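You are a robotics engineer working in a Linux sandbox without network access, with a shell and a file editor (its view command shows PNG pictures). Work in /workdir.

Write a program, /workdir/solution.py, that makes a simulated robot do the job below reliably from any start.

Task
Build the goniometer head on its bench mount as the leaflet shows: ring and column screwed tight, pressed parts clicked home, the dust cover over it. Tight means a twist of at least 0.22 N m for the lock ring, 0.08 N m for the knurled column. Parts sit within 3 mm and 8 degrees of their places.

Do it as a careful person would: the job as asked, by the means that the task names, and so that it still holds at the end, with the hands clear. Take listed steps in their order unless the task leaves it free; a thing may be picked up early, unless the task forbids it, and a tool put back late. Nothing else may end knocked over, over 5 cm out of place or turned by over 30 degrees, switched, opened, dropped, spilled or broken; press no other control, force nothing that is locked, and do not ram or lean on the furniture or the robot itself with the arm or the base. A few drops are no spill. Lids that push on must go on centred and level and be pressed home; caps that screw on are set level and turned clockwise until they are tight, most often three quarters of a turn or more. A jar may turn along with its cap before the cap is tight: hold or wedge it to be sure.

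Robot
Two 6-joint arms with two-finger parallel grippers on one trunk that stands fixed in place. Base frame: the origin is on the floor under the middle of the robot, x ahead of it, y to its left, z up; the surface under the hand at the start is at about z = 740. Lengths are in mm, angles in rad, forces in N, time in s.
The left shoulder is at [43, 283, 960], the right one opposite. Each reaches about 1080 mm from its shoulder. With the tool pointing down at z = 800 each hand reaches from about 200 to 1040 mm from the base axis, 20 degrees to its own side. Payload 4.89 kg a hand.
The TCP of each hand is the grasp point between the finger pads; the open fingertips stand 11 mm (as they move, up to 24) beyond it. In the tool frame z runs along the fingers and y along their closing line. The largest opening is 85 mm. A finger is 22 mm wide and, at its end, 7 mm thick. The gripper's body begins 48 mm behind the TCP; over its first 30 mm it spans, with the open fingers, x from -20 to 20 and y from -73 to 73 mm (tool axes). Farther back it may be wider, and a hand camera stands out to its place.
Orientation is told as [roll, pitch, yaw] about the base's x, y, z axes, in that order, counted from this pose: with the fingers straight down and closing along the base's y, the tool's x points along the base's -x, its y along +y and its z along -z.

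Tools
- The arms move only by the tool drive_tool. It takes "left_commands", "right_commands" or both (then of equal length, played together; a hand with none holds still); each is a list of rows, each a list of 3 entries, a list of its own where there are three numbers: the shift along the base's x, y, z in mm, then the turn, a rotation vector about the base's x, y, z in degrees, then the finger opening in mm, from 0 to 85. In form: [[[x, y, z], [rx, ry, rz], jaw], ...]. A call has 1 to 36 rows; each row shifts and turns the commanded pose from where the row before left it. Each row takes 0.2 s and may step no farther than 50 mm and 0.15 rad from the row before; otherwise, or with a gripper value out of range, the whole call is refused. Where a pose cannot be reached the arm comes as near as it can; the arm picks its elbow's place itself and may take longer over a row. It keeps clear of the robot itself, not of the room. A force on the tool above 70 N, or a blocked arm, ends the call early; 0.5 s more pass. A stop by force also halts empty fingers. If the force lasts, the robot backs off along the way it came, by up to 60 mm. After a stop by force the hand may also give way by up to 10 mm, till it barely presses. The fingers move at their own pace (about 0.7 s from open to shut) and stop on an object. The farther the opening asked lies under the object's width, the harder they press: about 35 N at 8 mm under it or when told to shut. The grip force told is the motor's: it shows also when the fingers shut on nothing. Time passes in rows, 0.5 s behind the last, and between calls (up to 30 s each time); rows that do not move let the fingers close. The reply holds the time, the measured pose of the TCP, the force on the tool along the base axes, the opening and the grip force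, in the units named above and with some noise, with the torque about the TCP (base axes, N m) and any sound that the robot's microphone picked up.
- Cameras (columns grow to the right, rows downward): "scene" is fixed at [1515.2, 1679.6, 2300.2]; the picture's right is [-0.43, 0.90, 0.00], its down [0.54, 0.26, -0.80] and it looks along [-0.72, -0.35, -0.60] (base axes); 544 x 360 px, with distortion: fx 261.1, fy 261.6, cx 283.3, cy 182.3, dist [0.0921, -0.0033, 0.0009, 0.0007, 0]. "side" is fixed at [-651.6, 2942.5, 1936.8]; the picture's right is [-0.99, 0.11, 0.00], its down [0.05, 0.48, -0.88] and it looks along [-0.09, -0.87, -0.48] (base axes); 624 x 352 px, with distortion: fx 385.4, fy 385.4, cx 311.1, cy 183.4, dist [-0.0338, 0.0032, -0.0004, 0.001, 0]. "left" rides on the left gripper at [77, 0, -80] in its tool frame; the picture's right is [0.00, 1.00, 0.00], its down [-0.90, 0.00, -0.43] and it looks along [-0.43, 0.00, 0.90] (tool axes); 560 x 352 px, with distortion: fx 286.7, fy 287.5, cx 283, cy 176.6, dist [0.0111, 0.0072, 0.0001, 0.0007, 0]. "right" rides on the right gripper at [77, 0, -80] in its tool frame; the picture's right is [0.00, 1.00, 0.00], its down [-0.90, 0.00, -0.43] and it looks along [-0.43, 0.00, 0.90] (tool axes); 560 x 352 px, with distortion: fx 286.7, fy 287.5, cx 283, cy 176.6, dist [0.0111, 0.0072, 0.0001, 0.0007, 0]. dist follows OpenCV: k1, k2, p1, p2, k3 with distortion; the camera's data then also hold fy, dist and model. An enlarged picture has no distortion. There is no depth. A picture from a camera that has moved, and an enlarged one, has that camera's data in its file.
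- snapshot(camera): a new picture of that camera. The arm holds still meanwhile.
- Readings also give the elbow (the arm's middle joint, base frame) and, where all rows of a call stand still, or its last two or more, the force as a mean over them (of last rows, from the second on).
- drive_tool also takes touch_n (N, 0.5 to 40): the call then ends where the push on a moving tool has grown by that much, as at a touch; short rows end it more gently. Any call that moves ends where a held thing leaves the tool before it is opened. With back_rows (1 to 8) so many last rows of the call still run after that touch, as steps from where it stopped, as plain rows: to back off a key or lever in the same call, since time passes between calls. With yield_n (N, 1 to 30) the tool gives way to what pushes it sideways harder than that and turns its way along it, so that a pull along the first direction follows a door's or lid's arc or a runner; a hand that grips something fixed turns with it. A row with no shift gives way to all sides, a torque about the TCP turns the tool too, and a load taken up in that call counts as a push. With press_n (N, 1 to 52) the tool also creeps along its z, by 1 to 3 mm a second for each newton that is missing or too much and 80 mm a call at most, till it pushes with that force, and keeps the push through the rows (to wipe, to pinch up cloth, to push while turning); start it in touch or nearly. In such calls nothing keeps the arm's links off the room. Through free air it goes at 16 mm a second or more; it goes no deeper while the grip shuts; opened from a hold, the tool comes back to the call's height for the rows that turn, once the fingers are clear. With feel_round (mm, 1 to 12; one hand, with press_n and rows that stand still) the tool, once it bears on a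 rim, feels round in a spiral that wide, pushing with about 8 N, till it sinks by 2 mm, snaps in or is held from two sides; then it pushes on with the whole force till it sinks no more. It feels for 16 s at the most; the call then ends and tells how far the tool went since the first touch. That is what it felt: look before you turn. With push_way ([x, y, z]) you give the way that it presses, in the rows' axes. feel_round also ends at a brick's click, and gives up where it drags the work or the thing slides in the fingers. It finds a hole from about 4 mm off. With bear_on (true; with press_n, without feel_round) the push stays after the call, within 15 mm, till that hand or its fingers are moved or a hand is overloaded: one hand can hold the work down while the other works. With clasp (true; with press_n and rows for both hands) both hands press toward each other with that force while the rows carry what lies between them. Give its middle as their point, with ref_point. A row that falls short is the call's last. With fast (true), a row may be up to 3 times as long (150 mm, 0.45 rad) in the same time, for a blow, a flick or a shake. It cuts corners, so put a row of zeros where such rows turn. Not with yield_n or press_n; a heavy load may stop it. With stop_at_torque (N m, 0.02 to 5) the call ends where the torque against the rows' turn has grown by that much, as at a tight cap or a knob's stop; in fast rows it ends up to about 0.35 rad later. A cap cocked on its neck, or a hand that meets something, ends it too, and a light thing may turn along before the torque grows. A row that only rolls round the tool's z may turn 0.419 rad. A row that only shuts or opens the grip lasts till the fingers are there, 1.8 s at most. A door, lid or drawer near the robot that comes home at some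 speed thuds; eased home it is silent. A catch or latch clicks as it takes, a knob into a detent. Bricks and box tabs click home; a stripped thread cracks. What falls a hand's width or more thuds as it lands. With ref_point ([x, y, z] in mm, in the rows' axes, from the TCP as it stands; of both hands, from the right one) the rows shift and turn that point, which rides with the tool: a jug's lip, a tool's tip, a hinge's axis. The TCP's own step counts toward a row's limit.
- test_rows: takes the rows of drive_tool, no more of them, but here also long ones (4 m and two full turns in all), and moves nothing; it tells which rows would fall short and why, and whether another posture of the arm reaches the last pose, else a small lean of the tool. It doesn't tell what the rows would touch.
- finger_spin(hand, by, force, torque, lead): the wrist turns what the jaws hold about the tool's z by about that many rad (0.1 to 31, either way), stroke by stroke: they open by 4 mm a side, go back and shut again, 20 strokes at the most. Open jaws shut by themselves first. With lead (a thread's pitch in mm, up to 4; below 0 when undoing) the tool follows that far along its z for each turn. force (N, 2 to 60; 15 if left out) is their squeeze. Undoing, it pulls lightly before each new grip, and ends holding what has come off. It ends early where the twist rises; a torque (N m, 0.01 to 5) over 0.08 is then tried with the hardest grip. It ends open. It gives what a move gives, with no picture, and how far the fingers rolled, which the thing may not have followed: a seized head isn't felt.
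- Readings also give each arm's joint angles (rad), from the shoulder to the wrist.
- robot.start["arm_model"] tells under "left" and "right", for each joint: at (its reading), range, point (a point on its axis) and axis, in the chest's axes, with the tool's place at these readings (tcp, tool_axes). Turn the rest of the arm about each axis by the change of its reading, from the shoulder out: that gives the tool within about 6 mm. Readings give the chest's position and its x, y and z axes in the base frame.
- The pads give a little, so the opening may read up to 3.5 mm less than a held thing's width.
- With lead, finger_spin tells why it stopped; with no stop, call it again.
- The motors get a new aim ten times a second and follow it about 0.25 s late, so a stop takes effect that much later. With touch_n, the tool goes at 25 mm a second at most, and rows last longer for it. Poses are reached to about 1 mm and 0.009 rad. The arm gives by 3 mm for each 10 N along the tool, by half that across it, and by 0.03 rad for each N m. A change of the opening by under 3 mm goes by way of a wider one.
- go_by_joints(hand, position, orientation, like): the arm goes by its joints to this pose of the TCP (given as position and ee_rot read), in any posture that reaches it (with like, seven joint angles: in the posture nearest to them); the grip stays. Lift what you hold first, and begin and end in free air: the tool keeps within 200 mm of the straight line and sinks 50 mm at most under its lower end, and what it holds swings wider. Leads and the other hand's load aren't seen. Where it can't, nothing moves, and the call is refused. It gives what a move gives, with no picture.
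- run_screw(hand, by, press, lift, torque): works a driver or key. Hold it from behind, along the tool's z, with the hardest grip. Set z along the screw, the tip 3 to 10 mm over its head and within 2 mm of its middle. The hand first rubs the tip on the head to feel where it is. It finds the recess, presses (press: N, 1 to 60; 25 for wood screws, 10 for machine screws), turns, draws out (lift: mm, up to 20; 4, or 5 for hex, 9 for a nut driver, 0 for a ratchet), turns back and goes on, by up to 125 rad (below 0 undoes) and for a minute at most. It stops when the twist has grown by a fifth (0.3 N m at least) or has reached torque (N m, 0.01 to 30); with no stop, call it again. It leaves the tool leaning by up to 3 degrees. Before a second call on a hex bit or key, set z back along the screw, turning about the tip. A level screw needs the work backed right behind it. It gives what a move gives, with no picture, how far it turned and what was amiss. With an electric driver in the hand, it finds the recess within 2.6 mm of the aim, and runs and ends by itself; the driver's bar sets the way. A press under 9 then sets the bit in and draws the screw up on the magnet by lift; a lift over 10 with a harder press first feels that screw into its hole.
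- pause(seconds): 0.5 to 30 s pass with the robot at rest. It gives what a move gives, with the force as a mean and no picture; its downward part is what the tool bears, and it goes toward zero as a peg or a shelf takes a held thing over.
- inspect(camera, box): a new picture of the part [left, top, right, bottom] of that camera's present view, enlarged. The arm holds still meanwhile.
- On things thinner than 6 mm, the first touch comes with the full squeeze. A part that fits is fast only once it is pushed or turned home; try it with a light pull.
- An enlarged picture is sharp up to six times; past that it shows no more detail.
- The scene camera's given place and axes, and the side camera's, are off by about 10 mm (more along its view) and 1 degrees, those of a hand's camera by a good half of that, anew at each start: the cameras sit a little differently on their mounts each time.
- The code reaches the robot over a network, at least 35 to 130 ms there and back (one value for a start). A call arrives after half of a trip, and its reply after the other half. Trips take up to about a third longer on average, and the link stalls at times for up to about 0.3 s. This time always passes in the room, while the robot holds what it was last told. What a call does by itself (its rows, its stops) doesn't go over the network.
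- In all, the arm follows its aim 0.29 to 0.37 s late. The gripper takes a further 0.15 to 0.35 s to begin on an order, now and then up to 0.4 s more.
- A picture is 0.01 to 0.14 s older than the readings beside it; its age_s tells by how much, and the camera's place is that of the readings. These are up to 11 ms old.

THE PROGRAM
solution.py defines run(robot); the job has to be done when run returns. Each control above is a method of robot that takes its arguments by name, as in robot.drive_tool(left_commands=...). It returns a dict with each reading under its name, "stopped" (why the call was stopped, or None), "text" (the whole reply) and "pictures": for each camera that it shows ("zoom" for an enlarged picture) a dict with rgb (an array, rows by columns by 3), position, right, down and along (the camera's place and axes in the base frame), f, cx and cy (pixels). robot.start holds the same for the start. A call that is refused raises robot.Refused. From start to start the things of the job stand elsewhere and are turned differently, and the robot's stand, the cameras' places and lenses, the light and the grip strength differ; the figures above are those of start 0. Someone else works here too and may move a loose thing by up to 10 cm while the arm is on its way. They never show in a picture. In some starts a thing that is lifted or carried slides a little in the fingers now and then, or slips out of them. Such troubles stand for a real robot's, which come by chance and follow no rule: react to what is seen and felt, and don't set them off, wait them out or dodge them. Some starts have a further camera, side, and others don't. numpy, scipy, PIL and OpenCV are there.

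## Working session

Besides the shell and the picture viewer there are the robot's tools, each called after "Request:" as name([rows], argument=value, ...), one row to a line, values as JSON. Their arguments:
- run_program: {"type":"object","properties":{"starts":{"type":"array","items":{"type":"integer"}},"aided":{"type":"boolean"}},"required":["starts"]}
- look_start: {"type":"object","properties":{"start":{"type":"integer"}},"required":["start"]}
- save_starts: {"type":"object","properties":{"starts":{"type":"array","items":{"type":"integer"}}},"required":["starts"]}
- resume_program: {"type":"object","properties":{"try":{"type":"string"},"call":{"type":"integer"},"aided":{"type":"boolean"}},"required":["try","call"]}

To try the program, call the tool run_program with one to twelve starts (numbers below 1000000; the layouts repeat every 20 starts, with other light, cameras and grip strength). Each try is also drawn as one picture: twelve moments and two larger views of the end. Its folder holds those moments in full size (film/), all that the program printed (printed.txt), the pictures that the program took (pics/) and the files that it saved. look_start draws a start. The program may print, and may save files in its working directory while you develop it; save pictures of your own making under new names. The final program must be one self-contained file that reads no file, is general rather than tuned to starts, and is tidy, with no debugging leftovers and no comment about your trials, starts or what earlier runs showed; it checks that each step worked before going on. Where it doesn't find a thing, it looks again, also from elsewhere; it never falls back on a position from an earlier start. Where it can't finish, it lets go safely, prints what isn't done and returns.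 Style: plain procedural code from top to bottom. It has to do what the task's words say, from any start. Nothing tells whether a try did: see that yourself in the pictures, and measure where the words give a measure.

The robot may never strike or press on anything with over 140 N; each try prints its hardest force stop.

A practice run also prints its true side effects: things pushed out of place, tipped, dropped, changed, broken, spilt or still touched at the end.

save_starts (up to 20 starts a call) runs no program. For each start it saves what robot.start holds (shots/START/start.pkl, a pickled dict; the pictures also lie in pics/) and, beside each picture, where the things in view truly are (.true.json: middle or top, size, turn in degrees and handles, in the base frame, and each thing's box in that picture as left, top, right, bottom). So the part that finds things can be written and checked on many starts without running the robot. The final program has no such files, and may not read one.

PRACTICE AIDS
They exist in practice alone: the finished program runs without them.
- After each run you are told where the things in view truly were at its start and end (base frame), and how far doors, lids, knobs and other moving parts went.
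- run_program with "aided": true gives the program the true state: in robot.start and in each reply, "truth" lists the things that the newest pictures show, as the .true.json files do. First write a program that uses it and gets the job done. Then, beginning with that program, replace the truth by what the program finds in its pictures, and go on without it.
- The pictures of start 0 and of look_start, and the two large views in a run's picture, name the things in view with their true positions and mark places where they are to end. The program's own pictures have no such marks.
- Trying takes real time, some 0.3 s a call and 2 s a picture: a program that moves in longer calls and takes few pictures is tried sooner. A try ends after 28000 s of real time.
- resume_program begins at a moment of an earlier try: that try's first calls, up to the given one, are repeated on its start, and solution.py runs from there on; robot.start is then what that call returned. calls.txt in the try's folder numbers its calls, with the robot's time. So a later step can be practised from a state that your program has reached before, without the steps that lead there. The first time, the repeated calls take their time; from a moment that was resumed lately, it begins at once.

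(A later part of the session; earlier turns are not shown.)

```bash
cd /workdir && ls && wc -l src/*.py && cat src/a_geometry.py src/b_vision.py
```

```text
D.pkl
c1.py
c10.py
c2.py
c3.py
c4.py
c5.py
c6.py
c7.py
c8.py
c9.py
cal0.py
cal1.py
cal2.py
dev.py
dims.py
e1.py
e2.py
e3.py
f1.py
f10.py
f11.py
f12.py
f2.py
f3.py
f4.py
f5.py
f6.py
f7.py
f8.py
f9.py
lay.py
lib0.py
lib1.py
lib2.py
models.py
mont.py
o1.txt
o2.txt
p.out
p1.py
par.sh
pics
runs
s1.py
s2.py
short.sh
shots
solution.py
src
src_old
start0
v
vis.py
  194 src/a_geometry.py
  197 src/b_vision.py
  265 src/c_finding.py
  229 src/d_motion.py
  175 src/e_looking.py
  209 src/f_handling.py
  316 src/g_assembly.py
 1585 total
"""Builds the goniometer head on its bench mount and puts the dust cover over it.

Things are found by fitting edge models to the hand cameras' pictures. Poses are 4 x 4
matrices in the base frame, lengths are in mm, and a part's origin is the middle of its foot.
"""
import itertools
import math

import cv2
import numpy as np
from numpy.linalg import inv, norm
from scipy.spatial import ConvexHull
from scipy.spatial.transform import Rotation


# ---------------------------------------------------------------- poses

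def frame(x=0.0, y=0.0, z=0.0, yaw=0.0):
    c, s = math.cos(math.radians(yaw)), math.sin(math.radians(yaw))
    return np.array([[c, -s, 0, x], [s, c, 0, y], [0, 0, 1, z], [0, 0, 0, 1.0]])


def turned(rotation, about=(0, 0, 0)):
    """The pose change that turns by a rotation vector (rad) about a point."""
    T = np.eye(4)
    T[:3, :3] = cv2.Rodrigues(np.array(rotation, float))[0]
    T[:3, 3] = about - T[:3, :3] @ about
    return T


def pitched(degrees):
    return turned([0, math.radians(degrees), 0])


def put(T, points):
    return np.asarray(points, float) @ T[:3, :3].T + T[:3, 3]


def rotation_of(T):
    return Rotation.from_matrix(T[:3, :3]).as_rotvec()


def yaw_of(T):
    return math.degrees(math.atan2(T[1, 0] - T[0, 1], T[0, 0] + T[1, 1]))


def tilt_of(T):
    return math.degrees(math.acos(np.clip(T[2, 2], -1, 1)))


def wrapped(degrees):
    return (degrees + 180) % 360 - 180


def onto(a, b):
    """The shortest rotation vector that takes direction a to direction b."""
    axis = np.cross(a, b)
    return axis / max(norm(axis), 1e-9) * math.atan2(norm(axis), np.dot(a, b))


# ---------------------------------------------------------------- shapes

def lathe(*profile, x=0.0, y=0.0):
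    return "lathe", np.array(profile, float), np.array([x, y, 0.0])


def circle(radius, z, x=0.0, y=0.0):
    return lathe((radius, z), x=x, y=y)


def solid(corners):
    return "solid", np.array(corners, float), np.zeros(3)


def box(x0, x1, y0, y1, z0, z1):
    return solid(list(itertools.product((x0, x1), (y0, y1), (z0, z1))))


def quarter_turned(pieces):
    R = frame(yaw=-90)
    return [(kind, put(R, data) if kind == "solid" else data, put(R, at)) for kind, data, at in pieces]


def build(*pieces, step=1.0):
    """Edge points, convex hulls and cones of a shape.

    An edge row holds point, direction and the normals of the two faces beside it. Only a
    chamfer's edges keep those normals: they count only where they form the outline.
    """
    edges, cones, corners = [], [], []
    for kind, data, at in pieces:
        if kind == "solid":
            hull = ConvexHull(data)
            corners.append(data)
            for i, k in itertools.product(range(len(hull.simplices)), range(3)):
                j = hull.neighbors[i, k]
                if j > i and hull.equations[i, :3] @ hull.equations[j, :3] < 0.995:
                    edges.append(straight_edge(*data[np.delete(hull.simplices[i], k)], step))
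            continue
        sides = np.diff(np.vstack([(0, data[0, 1]), data, (0, data[-1, 1])]), axis=0)
        for i, (r, z) in enumerate(data):
            out = ring_of(max(16, int(2 * np.pi * r / step)))
            chamfer = len(data) > 1 and any(s.all() and norm(s) < 2.2 for s in sides[i:i + 2])
            faces = [chamfer * (out * dz - [0, 0, dr]) for dr, dz in sides[i:i + 2]]
            edges.append(np.hstack([at + out * r + [0, 0, z], np.cross([0, 0, 1], out), *faces]))
        for (r0, z0), (r1, z1) in zip(data, data[1:]):
            if z1 > z0:
                cones.append((at, r0, z0, r1, z1))
                corners.append(np.vstack([at + ring_of(24) * r + [0, 0, z] for r, z in ((r0, z0), (r1, z1))]))
    hulls = [np.unique(ConvexHull(c).equations.round(5), axis=0) for c in corners]
    weights = [ConvexHull(c).volume for c in corners]
    middle = np.average([c.mean(0) for c in corners], axis=0, weights=weights)
    edges = np.vstack(edges)
    return dict(edges=edges, points=edges[:, :3], hulls=hulls, cones=cones, corners=corners, step=step,
                bounds=[(c.min(0), c.max(0)) for c in corners], middle=middle,
                radius=norm(edges[:, :3] - middle, axis=1).max())


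def ring_of(count):
    a = np.arange(count) * 2 * np.pi / count
    return np.c_[np.cos(a), np.sin(a), 0 * a]


def straight_edge(a, b, step):
    count = max(2, int(norm(b - a) / step))
    rows = np.zeros((count, 12))
    rows[:, :3] = a + np.outer((np.arange(count) + 0.5) / count, b - a)
    rows[:, 3:6] = (b - a) / norm(b - a)
    return rows


def dovetail(z):
    """What a slide runs on: end wall, dovetail and the hole for the stop pin."""
    section = ((15, 4.7, 0), (15, 7, 5), (-10, 4.7, 0), (-10, 7, 5), (-15, 3, 0), (-15, 4.5, 3))
    ridge = solid([(x, side * y, z + h) for side in (-1, 1) for x, y, h in section])
    return [box(15, 20, -15, 15, z, z + 7), ridge, circle(2.1, z, x=-21.5)]


def runners(left, right):
    return [solid([(x, side * y, z) for x in (-15, 15) for y, z in ((4.9, 0), (7.6, 5.2), (end, 0), (end, 5.2))])
            for side, end in ((1, left), (-1, right))]


SHAPES = dict(
    mount=build(lathe((55, 0), (55, 11.2), (54.2, 12), (35.2, 12), (35.2, 18.4), (34, 20), (17.9, 20), (17.9, 31.6),
                      (4, 32), (4, 37), (3, 38)),
                lathe((1.4, 32), (1.4, 34.5), (0.9, 35), x=12), box(-51.3, -41.7, -15.15, 15.15, 12.2, 12.3)),
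    base=build(lathe((18, 0), (18, 6), (13, 6), (13, 23), (12, 24), (4, 24), (4, 29), (3, 30)),
               lathe((1.4, 24), (1.4, 26.5), (0.9, 27), x=9.3), circle(4.2, 0), circle(1.8, 0, x=12)),
    ring=build(lathe((25, 0), (25, 16.6), (24.6, 17)), circle(13.6, 17), circle(25, 12), circle(18.5, 0)),
    rail=build(*quarter_turned([box(-30, 20, -15, 15, 0, 7)] + dovetail(7)), circle(1.8, 7, x=9.3),
               circle(4.2, 0), circle(1.8, 0, x=9.3), circle(2.1, 0, y=21.5)),
    lower=build(box(-30, 20, -15, 15, 5.2, 12), *dovetail(12), *quarter_turned(runners(20, 30))),
    upper=build(box(-15, 15, -15, 15, 5.2, 12), *runners(15, 15), lathe((2.9, 12), (2.9, 19.3), (2.2, 20))),
    pin=build(lathe((1.85, 0), (1.85, 6), (5.3, 6), (6, 6.7), (6, 29.2), (5.2, 30)), step=0.7),
    column=build(lathe((6.5, 0), (6.5, 13), (10.8, 13), (10.8, 23.2), (10, 24), (3, 24), (3, 29.2), (2.2, 30)),
                 circle(3.5, 0), circle(6.5, 9), step=0.7),
    cup=build(lathe((8.5, 0), (9, 0.5), (9, 13.5), (8.5, 14)), circle(6.5, 14), circle(3.6, 0), circle(9, 6), circle(9, 10),
              step=0.7),
    sample=build(lathe((5.3, 0), (6, 0.7), (6, 11), (5, 12), (0.5, 12), (0.5, 21)), step=0.7),
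    cover=build(lathe((39, 0), (39, 141), (10, 141), (10, 159), (9, 160)), step=2),
    leaflet=build(solid([(x + d, y, z) for x, z in ((0, 0), (96, 265)) for d in (0, 1) for y in (-210, 210)]), step=4),
    board=build(box(-110, 150, -310, 310, -8, 0), box(-30, 70, 298, 310, 0, 16), box(-30, 70, -310, -298, 0, 16),
                box(-74, -56, -180, -100, 0, 8), box(-72.5, -57.5, 125.5, 160.5, 0, 8),
                lathe((2.5, 0), (2.5, 6), x=15, y=-120), lathe((2.5, 0), (2.5, 6), x=15, y=-190),
                lathe((8.7, 0), (8.7, 12), x=-50, y=-250), circle(8.7, 16, x=-50, y=-250), step=2),
)
KEY = build(lathe((1.4, 24), (1.4, 26.5), (0.9, 27), x=9.3), step=0.3)
ROUND = ("mount", "base", "ring", "pin", "column", "cup", "sample", "cover")
COLOUR = dict(mount="black", base="grey", ring="gold", rail="grey", lower="blue", upper="red", pin="dark",
              column="gold", cup="dark", sample="orange", cover="dark")
TABLE_Z, BOARD_Z = 740.0, 748.0
PAD = 130

CAMERA = frame(77, 0, -80) @ pitched(-25.47) @ frame(yaw=90)


def fingertip(opening):
    """How far the fingertips stand beyond the TCP."""
    return np.interp(opening, (0, 12, 20, 30, 40, 50, 60, 85), (23.9, 24.3, 24.1, 23.5, 22.3, 20.7, 18.8, 10.8))


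def corners_of(boxes):
    return np.array([list(itertools.product(*b.reshape(3, 2))) for b in boxes])


def hand_boxes(opening, shut):
    """The room that the hand takes between two openings, as rows of x0, x1, y0, y1, z0, z1 in the tool frame."""
    y, z = opening / 2, fingertip(shut)
    return np.array([
        (-11, 11, shut / 2, y + 7.5, z - 40, z), (-11, 11, -y - 7.5, -shut / 2, z - 40, z),
        (-11, 11, y, y + 14, z - 40, z - 6), (-11, 11, -y - 14, -y, z - 40, z - 6),
        (-14, 14, -y - 32, y + 32, -90, z - 40), (-20, 20, -y / 2 - 51, y / 2 + 51, -90, z - 54),
        (-20, 20, -y / 4 - 64, y / 4 + 64, -100, z - 68), (-55, 98, -20, 20, -130, -82), (-40, 40, -40, 40, -280, -100)])


# ---------------------------------------------------------------- pictures

def view_of(picture, tool, offset, opening):
    """A picture with its camera's pose, and the fingers that may hide things in it."""
    boxes = corners_of(hand_boxes(opening, opening)[:5])
    boxes[4][:, 2] = boxes[4][:, 2].clip(-45, None)
    return dict(rgb=picture["rgb"], f=picture["f"], centre=np.array([picture["cx"], picture["cy"]]) - 0.5,
                T=tool @ CAMERA @ offset, fingers=[(b, tool) for b in boxes],
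                blockers=[([np.unique(ConvexHull(b).equations, axis=0) for b in boxes], tool)])


def project(view, points):
    q = put(inv(view["T"]), points)
    return view["centre"] + view["f"] * q[..., :2] / np.maximum(q[..., 2:], 1)


def on_plane(view, pixels, z):
    """Where the rays of these pixels meet the level plane at height z."""
    flat = (np.asarray(pixels, float) - view["centre"]) / view["f"]
    rays = np.concatenate([flat, np.ones_like(flat[..., :1])], -1) @ view["T"][:3, :3].T
    eye = view["T"][:3, 3]
    return eye + rays * (z - eye[2]) / rays[..., 2:]


def inside(view, pixels, margin=3):
    height, width = view["rgb"].shape[:2]
    return (pixels > margin).all(-1) & (pixels < (width - 1 - margin, height - 1 - margin)).all(-1)


def gradients(view):
    """Colour gradients as a share of the brightness round about."""
    if "gradients" not in view:
        smooth = cv2.GaussianBlur(view["rgb"].astype(np.float32), (0, 0), 0.8)
        level = 8 * (cv2.GaussianBlur(smooth, (0, 0), 6) + 20)
        view["gradients"] = cv2.Sobel(smooth, -1, 1, 0) / level, cv2.Sobel(smooth, -1, 0, 1) / level
    return view["gradients"]


def hidden(hulls, points, eye):
    covered = np.zeros(len(points), bool)
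    for planes in hulls:
        start = points @ planes[:, :3].T + planes[:, 3] + 0.03
        slope = (eye - points) @ planes[:, :3].T
        t = -start / np.where(np.abs(slope) < 1e-9, 1e-9, slope)
        covered |= np.where(slope < 0, t, 0).max(1).clip(0) < np.where(slope >= 0, t, 1).min(1)
    return covered


def visible_edges(shape, T, view, most=900):
    """Edge points that the view shows, each with the normal of the plane through edge and eye."""
    eye = put(inv(T), view["T"][:3, 3])
    edges = shape["edges"]
    sight = eye - edges[:, :3]
    rows = [edges[(edges[:, 6:9] * sight).sum(1) * (edges[:, 9:] * sight).sum(1) <= 0]]
    for at, r0, z0, r1, z1 in shape["cones"]:
        e = eye - at
        c = (r0 + (r1 - r0) / (z1 - z0) * (e[2] - z0)) / max(norm(e[:2]), 1e-6)
        if abs(c) < 0.9 and z1 - z0 > 1.7:
            for a in math.atan2(e[1], e[0]) + np.array([-1, 1]) * math.acos(c):
                out = np.array([math.cos(a), math.sin(a), 0])
                rows.append(straight_edge(at + out * r0 + [0, 0, z0], at + out * r1 + [0, 0, z1], shape["step"]))
    rows = np.vstack(rows)
    rows = rows[::1 + len(rows) // most]
    rows = rows[~hidden(shape["hulls"], rows[:, :3], eye)]
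    normals = np.cross(rows[:, 3:6], rows[:, :3] - eye)
    size = norm(normals, axis=1)
    points = put(T, rows[:, :3])
    keep = size > 0.25 * norm(rows[:, :3] - eye, axis=1)
    for hulls, B in view["blockers"]:
        keep &= ~hidden(hulls, put(inv(B), points), put(inv(B), view["T"][:3, 3]))
    return points[keep], normals[keep] / size[keep, None] @ T[:3, :3].T


def measure(shape, T, view, reach):
    """Per edge point: place, normal, offset (mm) of the picture's nearest edge, and its strength."""
    points, normals = visible_edges(shape, T, view)
    pixels = project(view, points)
    keep = inside(view, pixels)
    if keep.sum() < 5:
        return np.zeros((0, 3)), np.zeros((0, 3)), np.zeros(0), np.zeros(0)
    points, normals, pixels = points[keep], normals[keep], pixels[keep]
    across = (normals @ view["T"][:3, :3])[:, :2]
    mm = put(inv(view["T"]), points)[:, 2] / view["f"] * norm(across, axis=1)
    across /= norm(across, axis=1)[:, None]
    along = across[:, ::-1] * [-1, 1]
    span = max(1.5, reach / np.median(mm))
    steps = np.arange(-math.ceil(span) - 1, math.ceil(span) + 2)
    gx, gy = 0, 0
    for aside in (-2, 0, 2):
        at = (pixels[:, None] + steps[:, None] * across[:, None] + aside * along[:, None]).astype(np.float32)
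        gx, gy = (g + cv2.remap(image, at, None, cv2.INTER_LINEAR) / 3 for g, image in zip((gx, gy), gradients(view)))
    first, second = (norm(gx * d[:, None, :1] + gy * d[:, None, 1:], axis=2) for d in (across, along))
    s = np.maximum(first - second, 0)
    peaks = (s[:, 1:-1] >= s[:, :-2]) & (s[:, 1:-1] > s[:, 2:])
    worth = np.sqrt(s[:, 1:-1]) * peaks * np.exp(-0.5 * (steps[1:-1] / (0.8 * span)) ** 2)
    best = worth.argmax(1) + 1
    low, top, high = (s[np.arange(len(s)), best + k] for k in (-1, 0, 1))
    offsets = steps[best] + np.clip(0.5 * (low - high) / np.minimum(low - 2 * top + high, -1e-9), -0.5, 0.5)
    return points, normals, offsets * mm, np.minimum(top / 0.03, 1) * (worth.max(1) > 0)


def robust_step(J, errors, strengths, scale, slack, gone):
    """Least squares that shrugs off outliers and keeps each unknown within its slack."""
    stiffness = (0.3 / np.asarray(slack, float)) ** 2
    x = np.zeros(J.shape[1])
    for width in (0.6, 0.4, 0.3, 0.3, 0.3):
        w = strengths / (1 + ((errors - J @ x) / (scale * width)) ** 2)
        x = np.linalg.solve(J.T @ (J * w[:, None]) + np.diag(stiffness), J.T @ (w * errors) - stiffness * gone)
    return x, strengths * np.exp(-0.5 * ((errors - J @ x) / (0.5 * scale)) ** 2)


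def fit(shape, T, views, slack, reaches=(2.5, 1.5, 1.0, 0.6, 0.4, 0.4)):
    """Pulls a pose onto the pictures' edges. Returns it with the share of edges that match."""
    start = T
    for reach in reaches:
        points, normals, errors, strengths = map(np.concatenate, zip(*[measure(shape, T, v, reach) for v in views]))
        if len(points) < 12:
            return T, 0.0
        middle = put(T, shape["middle"])
        gone = np.r_[middle - put(start, shape["middle"]), rotation_of(T @ inv(start))]
        J = np.c_[normals, np.cross(points - middle, normals)]
        x, match = robust_step(J, errors, strengths, reach, slack, gone)
        T = frame(*x[:3]) @ turned(x[3:], middle) @ T
    return T, float(match.mean())


def support(shape, T, views):
    """The edge points that the pictures bear out, less a toll for each one that they don't."""
    _, _, errors, strengths = map(np.concatenate, zip(*[measure(shape, T, view, 0.5) for view in views]))
    return (strengths * np.exp(-0.5 * (errors / 0.25) ** 2) - 0.35).sum()


def edge_maps(view, zoom):
    """Edge strength for 12 directions, on a copy of the picture scaled by zoom."""
    if zoom not in view:
        gx, gy = gradients(dict(rgb=cv2.resize(view["rgb"], None, fx=zoom, fy=zoom, interpolation=cv2.INTER_AREA)))
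        maps = []
        for c, s, _ in ring_of(24)[:12].astype(np.float32):
            edge = np.maximum(norm(gx * c + gy * s, axis=2) - 1.5 * norm(gy * c - gx * s, axis=2) - 0.004, 0)
            edge /= edge + 0.03
            maps.append(cv2.GaussianBlur(edge, (0, 0), 0.8) - 0.7 * cv2.GaussianBlur(edge, (0, 0), 5))
        view[zoom] = np.pad(maps, ((0, 0), (PAD, PAD), (PAD, PAD)))
    return view[zoom]


def locate(shape, poses, view, radius, grain=0.6):
    """Slides each pose sideways to where its edges match best. Returns (match, pose), best first."""
    depth = put(inv(view["T"]) @ poses[0], shape["middle"])[2]
    zoom = min(1.0, 1.5 ** round(math.log(max(depth, 60) / view["f"] / grain, 1.5)))
    maps = edge_maps(view, zoom)
    r = min(int(radius * view["f"] * zoom / max(depth, 60)) + 1, PAD // 2)
    found = []
    for T in poses:
        points, normals = visible_edges(shape, T, view, 400)
        across = normals @ view["T"][:3, :3]
        bins = np.round(np.arctan2(across[:, 1], across[:, 0]) * 12 / np.pi).astype(int) % 12
        pixels = np.round((project(view, points) + 0.5) * zoom - 0.5).astype(int) + PAD
        total = np.zeros((2 * r + 1, 2 * r + 1), np.float32)
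        for (u, v), k in zip(pixels.tolist(), bins):
            if r <= u < maps.shape[2] - r and r <= v < maps.shape[1] - r:
                total += maps[k, v - r:v + r + 1, u - r:u + r + 1]
        v, u = np.unravel_index(total.argmax(), total.shape)
        middle = put(T, shape["middle"])
        there = on_plane(view, project(view, middle) + np.array([u - r, v - r]) / zoom, middle[2])
        found.append((total[v, u] / max(len(points), 30), frame(*(there - middle)) @ T))
    return sorted(found, key=lambda f: -f[0])


def calibrate(views, mount):
    """How a hand's camera sits on its gripper, from views of the mount. Also gives the mount's pose."""
    shape, offset, own = SHAPES["mount"], np.eye(4), []
    for view in views:
        sight = put(mount, shape["middle"]) - view["T"][:3, 3]
        depths = [frame(*(sight * k / norm(sight))) @ mount for k in range(-24, 25, 4)]
        tries = [fit(shape, T, [view], (20, 20, 20, 0.002, 0.002, 0.1)) for _, T in locate(shape, depths, view, 22)[:2]]
        own.append(max(tries, key=lambda f: f[1])[0])
    for scale in (30, 3, 1.5, 0.8, 0.5, 0.4, 0.4):
        rows = []
        for view, T in zip(views, own):
            T = T if scale > 1 else mount
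            points, normals, errors, strengths = measure(shape, T, view, min(scale, 0.8))
            shared = put(mount @ inv(T), points)
            R, eye = view["T"][:3, :3], view["T"][:3, 3]
            rows.append(np.c_[-normals @ R, -np.cross(shared - eye, normals) @ R, normals[:, :2],
                              np.cross(shared - mount[:3, 3], normals)[:, 2],
                              errors + ((points - shared) * normals).sum(1), strengths])
        rows = np.vstack(rows)
        x, match = robust_step(rows[:, :9], rows[:, 9], rows[:, 10], scale, (5, 5, 5, 0.01, 0.01, 0.01, 50, 50, 0.5),
                               np.r_[offset[:3, 3], rotation_of(offset), 0, 0, 0])
        change = frame(*x[:3]) @ turned(x[3:6])
        own = [view["T"] @ change @ inv(view["T"]) @ T for view, T in zip(views, own)]
        for view in views:
            view["T"] = view["T"] @ change
        offset, mount = offset @ change, frame(*x[6:8]) @ mount @ frame(yaw=math.degrees(x[8]))
    return offset, mount, float(match.mean())
```

```bash
cd /workdir && cat src/c_finding.py src/d_motion.py
```

```text
# ---------------------------------------------------------------- what is where

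scenery = {}   # board, leaflet
built = {}     # the mount and what is fitted to it
loose = {}     # parts that lie about
RESTING = (20, 20, 0.005, 5e-4, 5e-4, 1)   # a fit's slack for a part that can only shift and turn on its support


def kind_of(name):
    return name.rstrip("12")


def ground(points):
    """Height of the table, the board and its fittings, or the mount, under these points."""
    heights = np.full(len(points), TABLE_Z)
    if "board" in scenery:
        local = put(inv(scenery["board"]), points)[:, :2]
        x, y = local.T
        for low, high in SHAPES["board"]["bounds"]:
            heights[(x > low[0]) & (x < high[0]) & (y > low[1]) & (y < high[1])] = BOARD_Z + high[2]
        distance = norm(points[:, :2] - built["mount"][:2, 3], axis=1)
        heights[distance < 55] = BOARD_Z + 12
        heights[distance < 35] = BOARD_Z + 20
    return heights


def settled(shape, T, rounds=3):
    """The pose in which a part comes to rest near this one."""
    for _ in range(rounds):
        points, middle = put(T, shape["points"][::2]), put(T, shape["middle"])
        lifts = np.c_[points[:, :2] - middle[:2], ground(points) - points[:, 2]]
        faces = ConvexHull(np.vstack([lifts, [0, 0, -999]])).equations
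        faces = faces[faces[:, 2] > 0.05]
        a, b, c, d = faces[np.argmax(faces[:, 3] / faces[:, 2])]
        T = frame(z=-d / c) @ turned(onto([0, 0, 1], [a, b, c]), middle) @ T
    return T


def resting_ways(kind):
    """The orientations in which a part can lie on a flat surface, upright first."""
    shape = SHAPES[kind]
    if "ways" not in shape:
        starts = [pitched(a) for a in (0, 90, 166)]
        if kind not in ROUND:
            starts += [pitched(90) @ frame(yaw=a) for a in (90, 180, 270)]
        shape["ways"] = []
        for T in starts:
            T = settled(shape, T, 6)
            T[:3, 3] -= put(T, shape["middle"]) * [1, 1, 0] + [0, 0, TABLE_Z]
            shape["ways"].append(T)
    return shape["ways"]


def near_step(shape, T):
    return np.ptp(ground(put(T, shape["middle"]) + ring_of(16) * (shape["radius"] + 3))) > 0


def tipped(shape, T, shifts):
    """The different poses in which a part could rest here if the steps lay a little aside."""
    poses = [settled(shape, T)]
    for shift in np.vstack([ring_of(4) * length for length in shifts]) if near_step(shape, T) else ():
        pose = frame(*-shift) @ settled(shape, frame(*shift) @ T)
        if all(norm(rotation_of(pose @ inv(other))) > 0.015 * max(shifts) for other in poses):
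            poses.append(pose)
    return poses


def guesses(kind, view, pixel, upright):
    """Poses in which a part of this kind would show at that pixel."""
    shape, poses = SHAPES[kind], []
    if kind == "mount":
        return [frame(*on_plane(view, pixel, BOARD_Z + 12)[:2], BOARD_Z)]
    if kind == "cover" and upright:
        knob = on_plane(view, pixel, BOARD_Z + 155)
        return [turned(0.16 * a, knob) @ frame(*knob[:2], BOARD_Z - 3) for a in [np.zeros(3), *ring_of(8)]]
    for way in resting_ways(kind)[:1] if upright else resting_ways(kind)[1:]:
        spot = on_plane(view, pixel, BOARD_Z + put(way, shape["middle"])[2])
        symmetric = kind in ROUND and abs(way[2, 2]) > 0.99
        for yaw in range(0, 1 if symmetric else 180 if kind == "upper" and upright else 360, 12):
            T = frame(*spot[:2], ground(spot[None])[0], yaw) @ way
            if near_step(shape, T):
                poses += tipped(shape, T, (2, 4, 6, 9) if symmetric else (7,))
                if symmetric:
                    poses += [frame(z=3) @ turned(0.5 * a, put(T, shape["middle"])) @ T for a in ring_of(4)]
            poses.append(T)
    return poses


def colours(view):
    if "colours" not in view:
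        smooth = cv2.GaussianBlur(view["rgb"].astype(np.float32) / 255, (0, 0), 1.2)
        hue, strength, light = cv2.split(cv2.cvtColor(smooth, cv2.COLOR_RGB2HSV))
        window = np.ones((int(42 * view["f"] / max(view["T"][2, 3] - BOARD_Z, 120)) | 1,) * 2, np.uint8)
        shade = light / (cv2.morphologyEx(cv2.blur(light, (7, 7)), cv2.MORPH_CLOSE, window) + 1e-3)
        view["colours"] = dict(
            gold=(hue > 30) & (hue < 52) & (strength > 0.42), orange=(hue > 15) & (hue < 32) & (strength > 0.65),
            red=((hue < 15) | (hue > 345)) & (strength > 0.45), blue=(hue > 205) & (hue < 240) & (strength > 0.42),
            dark=(shade < 0.58) & (strength < 0.4), black=(light < 0.55 * np.median(light)) & (strength < 0.4),
            grey=(shade > 0.4) & (strength < 0.36), bright=(strength > 0.42) & (light > 0.15))
    return view["colours"]


def silhouette(view, pieces):
    """The pixels covered by (corners, pose) pieces."""
    mask = np.zeros(view["rgb"].shape[:2], np.uint8)
    for corners, T in pieces:
        if put(inv(view["T"]) @ T, corners)[:, 2].min() > 30:
            cv2.fillConvexPoly(mask, cv2.convexHull(project(view, put(T, corners)).astype(np.int32)), 1)
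    return mask


def likeness(kind, T, view):
    """How well a part explains its patch of the picture: its colour inside and not around, and all edges there."""
    shape = SHAPES[kind]
    per_mm = view["f"] / max(put(inv(view["T"]) @ T, shape["middle"])[2], 60)
    body = silhouette(view, [(corners, T) for corners in shape["corners"][-1 if kind == "cover" else 0:]])
    if body.sum() < 20:
        return 0.0
    x, y, width, height = cv2.boundingRect(body)
    edge = int(6 * per_mm)
    patch = np.s_[max(y - edge, 0):y + height + edge, max(x - edge, 0):x + width + edge]
    gap = cv2.distanceTransform(1 - body[patch], cv2.DIST_L2, 3) / per_mm
    paint = colours(view)[COLOUR[kind]][patch]
    worth = min(1.0, paint[gap == 0].mean() / 0.6)
    if COLOUR[kind] != "grey":
        worth *= np.clip(1.2 - 1.3 * paint[(gap > 2) & (gap < 5)].sum() / max(((gap > 2) & (gap < 5)).sum(), 1), 0.1, 1)
    drawn = np.ones_like(body)
    pixels = project(view, visible_edges(shape, T, view, 9999)[0])
    worth *= inside(view, project(view, put(T, shape["points"]))).mean() ** 3
    drawn[tuple(np.round(pixels[inside(view, pixels)]).astype(int).T[::-1])] = 0
    near = cv2.distanceTransform(drawn[patch], cv2.DIST_L2, 3) < 1 + 0.7 * shape["step"] * per_mm
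    strong = (norm(np.dstack([g[patch] for g in gradients(view)]), axis=2) - 0.03).clip(0, 0.08) * (gap < 3)
    return worth * (strong * near).sum() / max(strong.sum(), 1e-6)


def spots(kind, view):
    """Places, not explained by known things, round which this kind of part may lie: (worth, pixel, point)."""
    height = BOARD_Z + (155 if kind == "cover" else 12)
    per_mm = view["f"] / max(view["T"][2, 3] - height, 100)
    disc = cv2.getStructuringElement(cv2.MORPH_ELLIPSE, (2 * int(3 * per_mm) + 1,) * 2)
    colour, known = COLOUR[kind], list(view["fingers"])
    if kind not in ("mount", "cover"):
        for name, T in {**scenery, **built, **loose}.items():
            if colour in ("grey", "dark") or name == "leaflet":
                known += [(c, T) for c in SHAPES[kind_of(name)]["corners"][int(name in ("board", "cover")):]]
    taken = silhouette(view, known)
    if colour == "grey":
        rim = silhouette(view, [(SHAPES["board"]["corners"][0], scenery["board"])])
        taken |= colours(view)["bright"] | cv2.morphologyEx(rim, cv2.MORPH_GRADIENT, disc[::2, ::2])
        edges = (norm(np.dstack(gradients(view)), axis=2) - 0.025).clip(0, 0.05) * (1 - cv2.dilate(taken, disc))
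        worth = cv2.GaussianBlur(edges * 50, (0, 0), 12 * per_mm)
    else:
        mask = cv2.morphologyEx((1 - taken) & colours(view)[colour], cv2.MORPH_OPEN, disc)
        sigma = per_mm * dict(mount=30, ring=17, cover=8).get(kind, 0.45 * SHAPES[kind]["radius"])
        worth = cv2.GaussianBlur(mask.astype(np.float32), (0, 0), sigma)
    window = np.ones((int(20 * per_mm) | 1,) * 2, np.uint8)
    peaks = ((worth >= cv2.dilate(worth, window)) & (worth > 0.15)).astype(np.uint8)
    pixels = cv2.connectedComponentsWithStats(cv2.dilate(peaks, disc))[3][1:]
    return [(worth[int(v), int(u)], np.array([u, v]), on_plane(view, (u, v), height)) for u, v in pixels]


def may_lie_at(point, kind):
    if kind == "mount":
        return True
    x, y, _ = put(inv(scenery["leaflet"]), point) if "leaflet" in scenery else (-99, 0, 0)
    return norm(point[:2] - built["mount"][:2, 3]) > 30 and (x < (40 if kind == "cover" else 8) or abs(y) > 215)


def refined(kind, T, views):
    """Fits a guess of a loose part. Returns how well it matches, and the pose."""
    shape = SHAPES[kind]
    if kind == "mount":
        around = project(views[0], put(T, ring_of(360) * -46.5 + [0, 0, 12])).astype(np.float32)
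        light = cv2.remap(views[0]["rgb"], around[None], None, cv2.INTER_LINEAR)[0].sum(1)
        label = np.argmax(np.convolve(np.tile(light, 3), np.ones(37), "same")[360:720])
        T, match = fit(shape, T @ frame(yaw=label), views, (20, 20, 8, 0.002, 0.002, 1))
    elif kind == "cover":
        T, match = fit(shape, T, views, (20, 20, 1, 0.1, 0.1, 0.1), (8, 5, 3, 2, 1.2, 1.2))
    else:
        T, match = fit(shape, T, views, (20, 20, 0.1, 0.02, 0.02, 1), (3, 2, 1.2))
        T, match = max((fit(shape, pose, views, RESTING, (1.5, 1.0, 0.6, 0.6)) for pose in tipped(shape, T, (1, 2.5))),
                       key=lambda f: f[1] - 0.03 * put(f[0], shape["middle"])[2])
    return match * np.mean([likeness(kind, T, view) for view in views]), T


def notched(T, view):
    """Above zero where the upper slide's groove shows in its ends, below zero where it shows in its sides."""
    T, total = fit(SHAPES["upper"], T, [view], (3, 3, 0.005, 5e-4, 5e-4, 0.01))[0], 0.0
    patch = np.array(list(itertools.product([15], (-2, 0, 2), (1.2, 2.2, 3.2))))
    for quarter in range(4):
        face = T @ frame(yaw=90 * quarter)
        sight = put(inv(face), view["T"][:3, 3]) - [15, 0, 0]
        pixels = project(view, put(face, [patch + [0, y, 0] for y in (0, -11, 11)])).astype(np.float32)
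        if sight[0] > 0.15 * norm(sight) and inside(view, pixels).all():
            shades = cv2.remap(view["rgb"], pixels, None, cv2.INTER_LINEAR).mean(1) + 10
            hues = shades / shades.sum(1, keepdims=True)
            contrast = norm(hues[1:] - hues[0], axis=1).min() + 0.2 * abs(np.log(shades[1:].sum(1) / shades[0].sum())).min()
            total += (-1) ** quarter * sight[0] / norm(sight) * (min(contrast, 0.14) - 0.06)
    return total


def likeliest(kind, T, views, slack):
    """Fits a pose and settles which way round the part lies, among the ways that look almost the same."""
    shape, poses = SHAPES[kind], [T]
    if kind in ("ring", "pin", "cup"):
        lying = abs(T[2, 2]) < 0.5
        across = np.cross([0, 0, 1], T[:3, 2]) if lying else T[:3, 0]
        middle = [0, 0, 18 if kind == "pin" and lying else shape["points"][:, 2].max() / 2]
        poses.append(turned(np.pi * across / norm(across), put(T, middle)) @ T)
    tries = [fit(shape, pose, views, slack, (1.5, 1.0, 0.6, 0.4, 0.4)) for pose in poses]
    T, match = max(tries, key=lambda f: support(shape, f[0], views) + 4 * (f is tries[0]))
    if kind == "upper" and sum(notched(T, view) for view in views) < -0.007:
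        T = T @ frame(yaw=90)
    if kind == "base":
        worths = {yaw: support(KEY, T @ frame(yaw=yaw), views) for yaw in range(0, 360, 3)}
        yaw = max(worths, key=worths.get)
        if worths[yaw] > worths[0] + 5:
            T = T @ frame(yaw=yaw)
        T = max((T @ frame(yaw=yaw) for yaw in np.arange(-4, 4.1, 0.5)), key=lambda pose: support(KEY, pose, views))
    return T, match


def sightings(kind, views, upright, near=None, together=False):
    """What looks like this kind of part, as (match, kind, pose). With together, all views count at once."""
    places = [(worth, pixel, view) for view in views[:1 if together else None] for worth, pixel, point in spots(kind, view)
              if may_lie_at(point, kind) and (near is None or norm(point[:2] - near[:2]) < 45)]
    shape, found = SHAPES[kind], []
    for _, pixel, view in sorted(places, key=lambda place: -place[0])[:6 if COLOUR[kind] == "grey" else 12]:
        rough = locate(shape, guesses(kind, view, pixel, upright), view, min(0.8 * shape["radius"], 24))
        for worth, T in rough[:4]:
            if worth > max(0.1, 0.75 * rough[0][0]):
                match, T = refined(kind, T, views if together else [view])
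                found.append((match * (1 if upright else 0.85), kind, T))
    return found


def stitched(tiles):
    """One view from four enlarged pictures taken from the same place, evened out in brightness."""
    images = []
    for i, tile in enumerate(tiles):
        height, width = tile["rgb"].shape[:2]
        shift = tiles[0]["centre"] - tile["centre"] - (i % 2 * width, i // 2 * height)
        images.append(cv2.warpAffine(tile["rgb"].astype(np.float32) + 1, np.c_[np.eye(2), shift], (width, height),
                                     borderMode=cv2.BORDER_REPLICATE))
    rows = [np.hstack([a, b * np.median(a[:, -3] / b[:, 2], axis=0)]) for a, b in (images[:2], images[2:])]
    whole = np.vstack([rows[0], rows[1] * np.median(rows[0][-3] / rows[1][2], axis=0)])
    return dict(tiles[0], rgb=whole.clip(0, 255).astype(np.uint8))


def find_scenery(views):
    mount = built["mount"]
    scenery["board"] = fit(SHAPES["board"], mount, views, (20, 20, 0.01, 1e-4, 1e-4, 0.1), (6, 4, 2.5, 1.5, 1))[0]
    shape, most = SHAPES["leaflet"], 40
    for view in views:
        poses = [mount @ frame(x, y, TABLE_Z - BOARD_Z, yaw) for x in (180, 210, 240) for y in range(-150, 151, 30)
                 for yaw in (-2, 0, 2)]
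        poses = [T for T in poses if inside(view, project(view, put(T, shape["points"]))).sum() > 40]
        for _, T in locate(shape, poses, view, 17, 1.2)[:12] if poses else ():
            T, match = fit(shape, T, views, (20, 20, 0.01, 1e-4, 1e-4, 0.1), (4, 2.5, 1.5, 1.2))
            matched = match ** 2 * sum(len(measure(shape, T, v, 1)[0]) for v in views)
            if matched > most and put(inv(mount), T[:3, 3])[0] > 162:
                scenery["leaflet"], most = T, matched
    return most


# ---------------------------------------------------------------- the arms

SIDE = dict(left=1, right=-1)
DOWN = np.diag([-1.0, 1, -1, 1])   # the tool pointing down
UP = np.array([0, 0, 1.0])
now = {}       # the robot and its newest readings
aim = {}       # each hand's commanded pose
jaw = {}       # and opening
seating = {}   # how each camera sits on its gripper
held = {}      # the part in the fingers: name, hand, width, and its pose in the tool frame


class Setback(Exception):
    """A step has failed, and the part at hand has to be looked for anew."""


def ask(control, **arguments):
    now.update(getattr(now["robot"], control)(**arguments))
    now["snaps"] += "snap" in now["text"] or "click" in now["text"]
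    if held and now[held["hand"] + "_opening"] < held["width"] - 5:
        hand = held["hand"]
        aim[hand] = pose_of(hand)
        held.clear()
        raise Setback("it has left the fingers")


def pose_of(hand):
    T = frame(*now[hand + "_position"])
    T[:3, :3] = Rotation.from_euler("xyz", now[hand + "_ee_rot"]).as_matrix()
    return T @ DOWN


def force_on(hand):
    return np.array(now[hand + "_contact_force"])


def arm_at(hand, angles):
    """The tool's pose and each joint's point and axis at these joint angles."""
    model, T, joints = now["arm_model"][hand], frame(*now["chest position"]), []
    for point, axis, angle in zip(np.array(model["point"]), np.array(model["axis"]), angles - model["at"]):
        joints.append((put(T, point), T[:3, :3] @ axis))
        T = T @ turned(axis * angle, point)
    tool = frame(*model["tcp"])
    tool[:3, :3] = np.transpose(model["tool_axes"])
    return T @ tool, *np.transpose(joints, (1, 0, 2))


def angles_for(hand, T):
    """The joint angles that give a tool pose with the elbow up, or None where that is out of reach."""
    model = now["arm_model"][hand]
    angles = np.array(model["at"], float)
    angles[6] -= SIDE[hand] * math.radians(yaw_of(inv(arm_at(hand, angles)[0]) @ T))
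    for _ in range(25):
        tool, points, axes = arm_at(hand, angles)
        error = np.r_[(T[:3, 3] - tool[:3, 3]) / 300, rotation_of(T @ inv(tool))]
        if norm(error) < 0.003:
            angles[6] = math.radians(wrapped(math.degrees(angles[6])))
            low, high = np.transpose(model["range"]) + np.outer([1, -1], [0.1, 0.1, -1, 0.25, 0.1, 0.1, 0.06])
            return angles if (angles > low).all() and (angles < high).all() and math.sin(angles[5]) > 0.35 else None
        J = np.c_[np.cross(axes, tool[:3, 3] - points) / 300, axes].T
        step = J.T @ np.linalg.solve(J @ J.T + 1e-3 * np.eye(6), error)
        angles += step / max(1, 2 * np.abs(step).max())
    return None


def way(hand, start, goal, step=45, turn=0.14):
    """Poses along the straight way to a goal, with the wrist going round the way that its range allows."""
    swing = onto(start[:3, 2], goal[:3, 2])
    twist = yaw_of(inv(turned(swing) @ start) @ goal)
    ends = [angles_for(hand, T) for T in (start, goal)] if abs(twist) > 20 else [None, None]
    if ends[1] is not None:
        roll = ends[1][6] - (now[hand + "_joint angles"] if ends[0] is None else ends[0])[6]
        twist += 360 * round((-SIDE[hand] * math.degrees(roll) - twist) / 360)
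    shift = goal[:3, 3] - start[:3, 3]
    count = 1 + int(max(norm(shift) / step, math.hypot(norm(swing), math.radians(twist)) / turn))
    poses = [turned(swing * k, start[:3, 3]) @ start @ frame(yaw=twist * k) for k in np.arange(1, count + 1) / count]
    return [frame(*(shift * (i + 1) / count)) @ T for i, T in enumerate(poses)]


def drive(hand, poses, rest=0, **options):
    """Takes the tool through these poses, a row each, and rests. False if it was stopped or fell short."""
    poses = [aim[hand], *poses]
    poses += poses[-1:] * rest
    rows = [[(b[:3, 3] - a[:3, 3]).tolist(), np.degrees(rotation_of(b @ inv(a))).tolist(), float(jaw[hand])]
            for a, b in zip(poses, poses[1:])]
    for first in range(0, len(rows), 36):
        ask("drive_tool", **{hand + "_commands": rows[first:first + 36]}, **options)
        if now["stopped"] or "out of reach" in now["text"]:
            aim[hand] = pose_of(hand)
            return False
    aim[hand] = pose_of(hand) if "press_n" in options else poses[-1]
    return True


def move(hand, goal, step=45, rest=0, **options):
    return drive(hand, way(hand, aim[hand], goal, step), rest, **options)


def shift(hand, by, step=10, rest=0, **options):
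    return move(hand, frame(*by) @ aim[hand], step, rest, **options)


def set_jaw(hand, opening):
    if abs(opening - jaw[hand]) > 0.1:
        jaw[hand] = opening
        drive(hand, [], 1)


def home_in(hand, goal, point=(0, 0, 0), within=0.3):
    """Nudges the tool, in free air, until a point that rides with it is where the goal pose puts it."""
    for attempt in range(5):
        error = put(goal, point) - put(pose_of(hand), point)
        if norm(error * [1, 1, 0.5]) < within + 0.05 * attempt:
            break
        shift(hand, error * (0.75 if norm(error) < 1.5 else 1), rest=2)
    aim[hand] = frame(*(put(pose_of(hand), point) - put(goal, point))) @ goal


def relax(hand, across=np.zeros(3)):
    """Gives way, except along the given direction, until the tool hardly bears on anything."""
    for _ in range(3):
        force = force_on(hand) - (force_on(hand) @ across) * across
        if norm(force) < 2.8:
            break
        shift(hand, force * [0.15, 0.15, 0.42], rest=2)


# ---------------------------------------------------------------- keeping clear

def skin(shape):
    """Points all over a shape."""
    if "skin" not in shape:
        step, points = 2.5 * shape["step"], [shape["points"]]
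        for planes, (low, high) in zip(shape["hulls"], shape["bounds"]):
            grid = np.mgrid[tuple(slice(a, b + step, step) for a, b in zip(low, high))].reshape(3, -1).T
            outside = grid @ planes[:, :3].T + planes[:, 3]
            near = np.abs(outside.max(1)) < 0.6 * step
            grid = grid[near] - outside[near].max(1)[:, None] * planes[outside[near].argmax(1), :3]
            points.append(grid[(grid @ planes[:, :3].T + planes[:, 3]).max(1) < 0.1])
        shape["skin"] = np.vstack(points)
    return shape["skin"]


def obstacles(*without):
    """Rows of x, y, z and the berth to give that point, for everything that stands on the table."""
    rows = [np.zeros((0, 4))]
    for name, T in {**scenery, **built, **loose}.items():
        if name not in without:
            points = put(T, skin(SHAPES[kind_of(name)]))
            if name == "board":
                edges = put(T, SHAPES[name]["points"])
                points = np.vstack([points[points[:, 2] > BOARD_Z + 0.5], edges[edges[:, 2] > BOARD_Z - 0.5]])
            berth = dict(cover=6, leaflet=7).get(name, 1.5 if name in built or name == "board" else 2.5)
            rows.append(np.c_[points, np.full(len(points), berth)])
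    return np.vstack(rows)


def clearance(T, boxes, cloud):
    """The least gap between boxes that ride with the tool and the obstacles or the ground."""
    corners = put(T, corners_of(boxes).reshape(-1, 3))
    near = ((cloud[:, :3] > corners.min(0) - 30) & (cloud[:, :3] < corners.max(0) + 30)).all(1)
    points = put(inv(T), cloud[near, :3])
    gaps = [(norm(points - points.clip(b[::2], b[1::2]), axis=1) - cloud[near, 3]).min(initial=30) for b in boxes]
    return min(*gaps, (corners[:, 2] - ground(corners)).min())


def arm_fits(hand, T, cloud):
    """Whether the arm reaches a pose with its wrist and forearm clear of everything."""
    angles = angles_for(hand, T)
    if angles is None:
        return False
    chain = arm_at(hand, angles)[1][3:]
    balls = np.vstack([np.linspace(a, b, 8) for a, b in zip(chain, chain[1:])])
    cloud = cloud[cloud[:, 2] > balls[:, 2].min() - 75][::3]
    if balls[:, 2].min() < BOARD_Z + 75 or (balls[:, 1] * SIDE[hand]).min() < -230:
        return False
    return norm(balls[:, None] - cloud[:, :3], axis=2).min(initial=99) > 72


def outline(hand, opening):
    """The hand and its load as boxes in the tool frame."""
    if held.get("hand") != hand:
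        return hand_boxes(opening, opening)
    points = put(held["pose"], SHAPES[kind_of(held["name"])]["points"])
    return np.vstack([hand_boxes(held["width"], held["width"]), np.c_[points.min(0), points.max(0)].ravel()])


def at_least(T, z):
    return frame(z=max(0, z - T[2, 3])) @ T


def cleared(hand, T, gap):
    """The pose, raised as far as is needed to leave this gap round the hand."""
    boxes, cloud = outline(hand, 85), obstacles()
    while clearance(T, boxes, cloud) < gap:
        T = frame(z=10) @ T
    return T


def travel(hand, goal, opening=None, rest=3, lowest=950):
    """Goes up, across and down to a goal. A load is carried no higher than is safe."""
    cloud, start = obstacles(), aim[hand]
    boxes = outline(hand, max(now[hand + "_opening"], opening or 0))
    for level in range(830 if held else lowest, 1120, 30):
        across = way(hand, at_least(start, level), at_least(goal, level), 25)
        if all(clearance(T, boxes, cloud) > 10 for T in across) and all(arm_fits(hand, T, cloud) for T in across[::3]):
            break
    else:
        level = 1040
    stops = [start, at_least(start, level), at_least(goal, level), goal]
    legs = [way(hand, a, b, 25 if held else 45) if norm(a - b) > 1e-6 else [] for a, b in zip(stops, stops[1:])]
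    arrived = True
    if opening is not None and abs(opening - jaw[hand]) > 0.1:
        arrived = drive(hand, legs.pop(0))
        jaw[hand] = opening
    if not (arrived and drive(hand, [T for leg in legs for T in leg[:] + leg[-1:]], rest)):
        raise Setback("the arm was stopped on its way")


def park(hand):
    goal = frame(430, 420 * SIDE[hand], 1060) @ DOWN
    if norm(aim[hand] - goal) > 5:
        travel(hand, goal, 85, rest=0)


def make_way_for(hand):
    park("right" if hand == "left" else "left")
```

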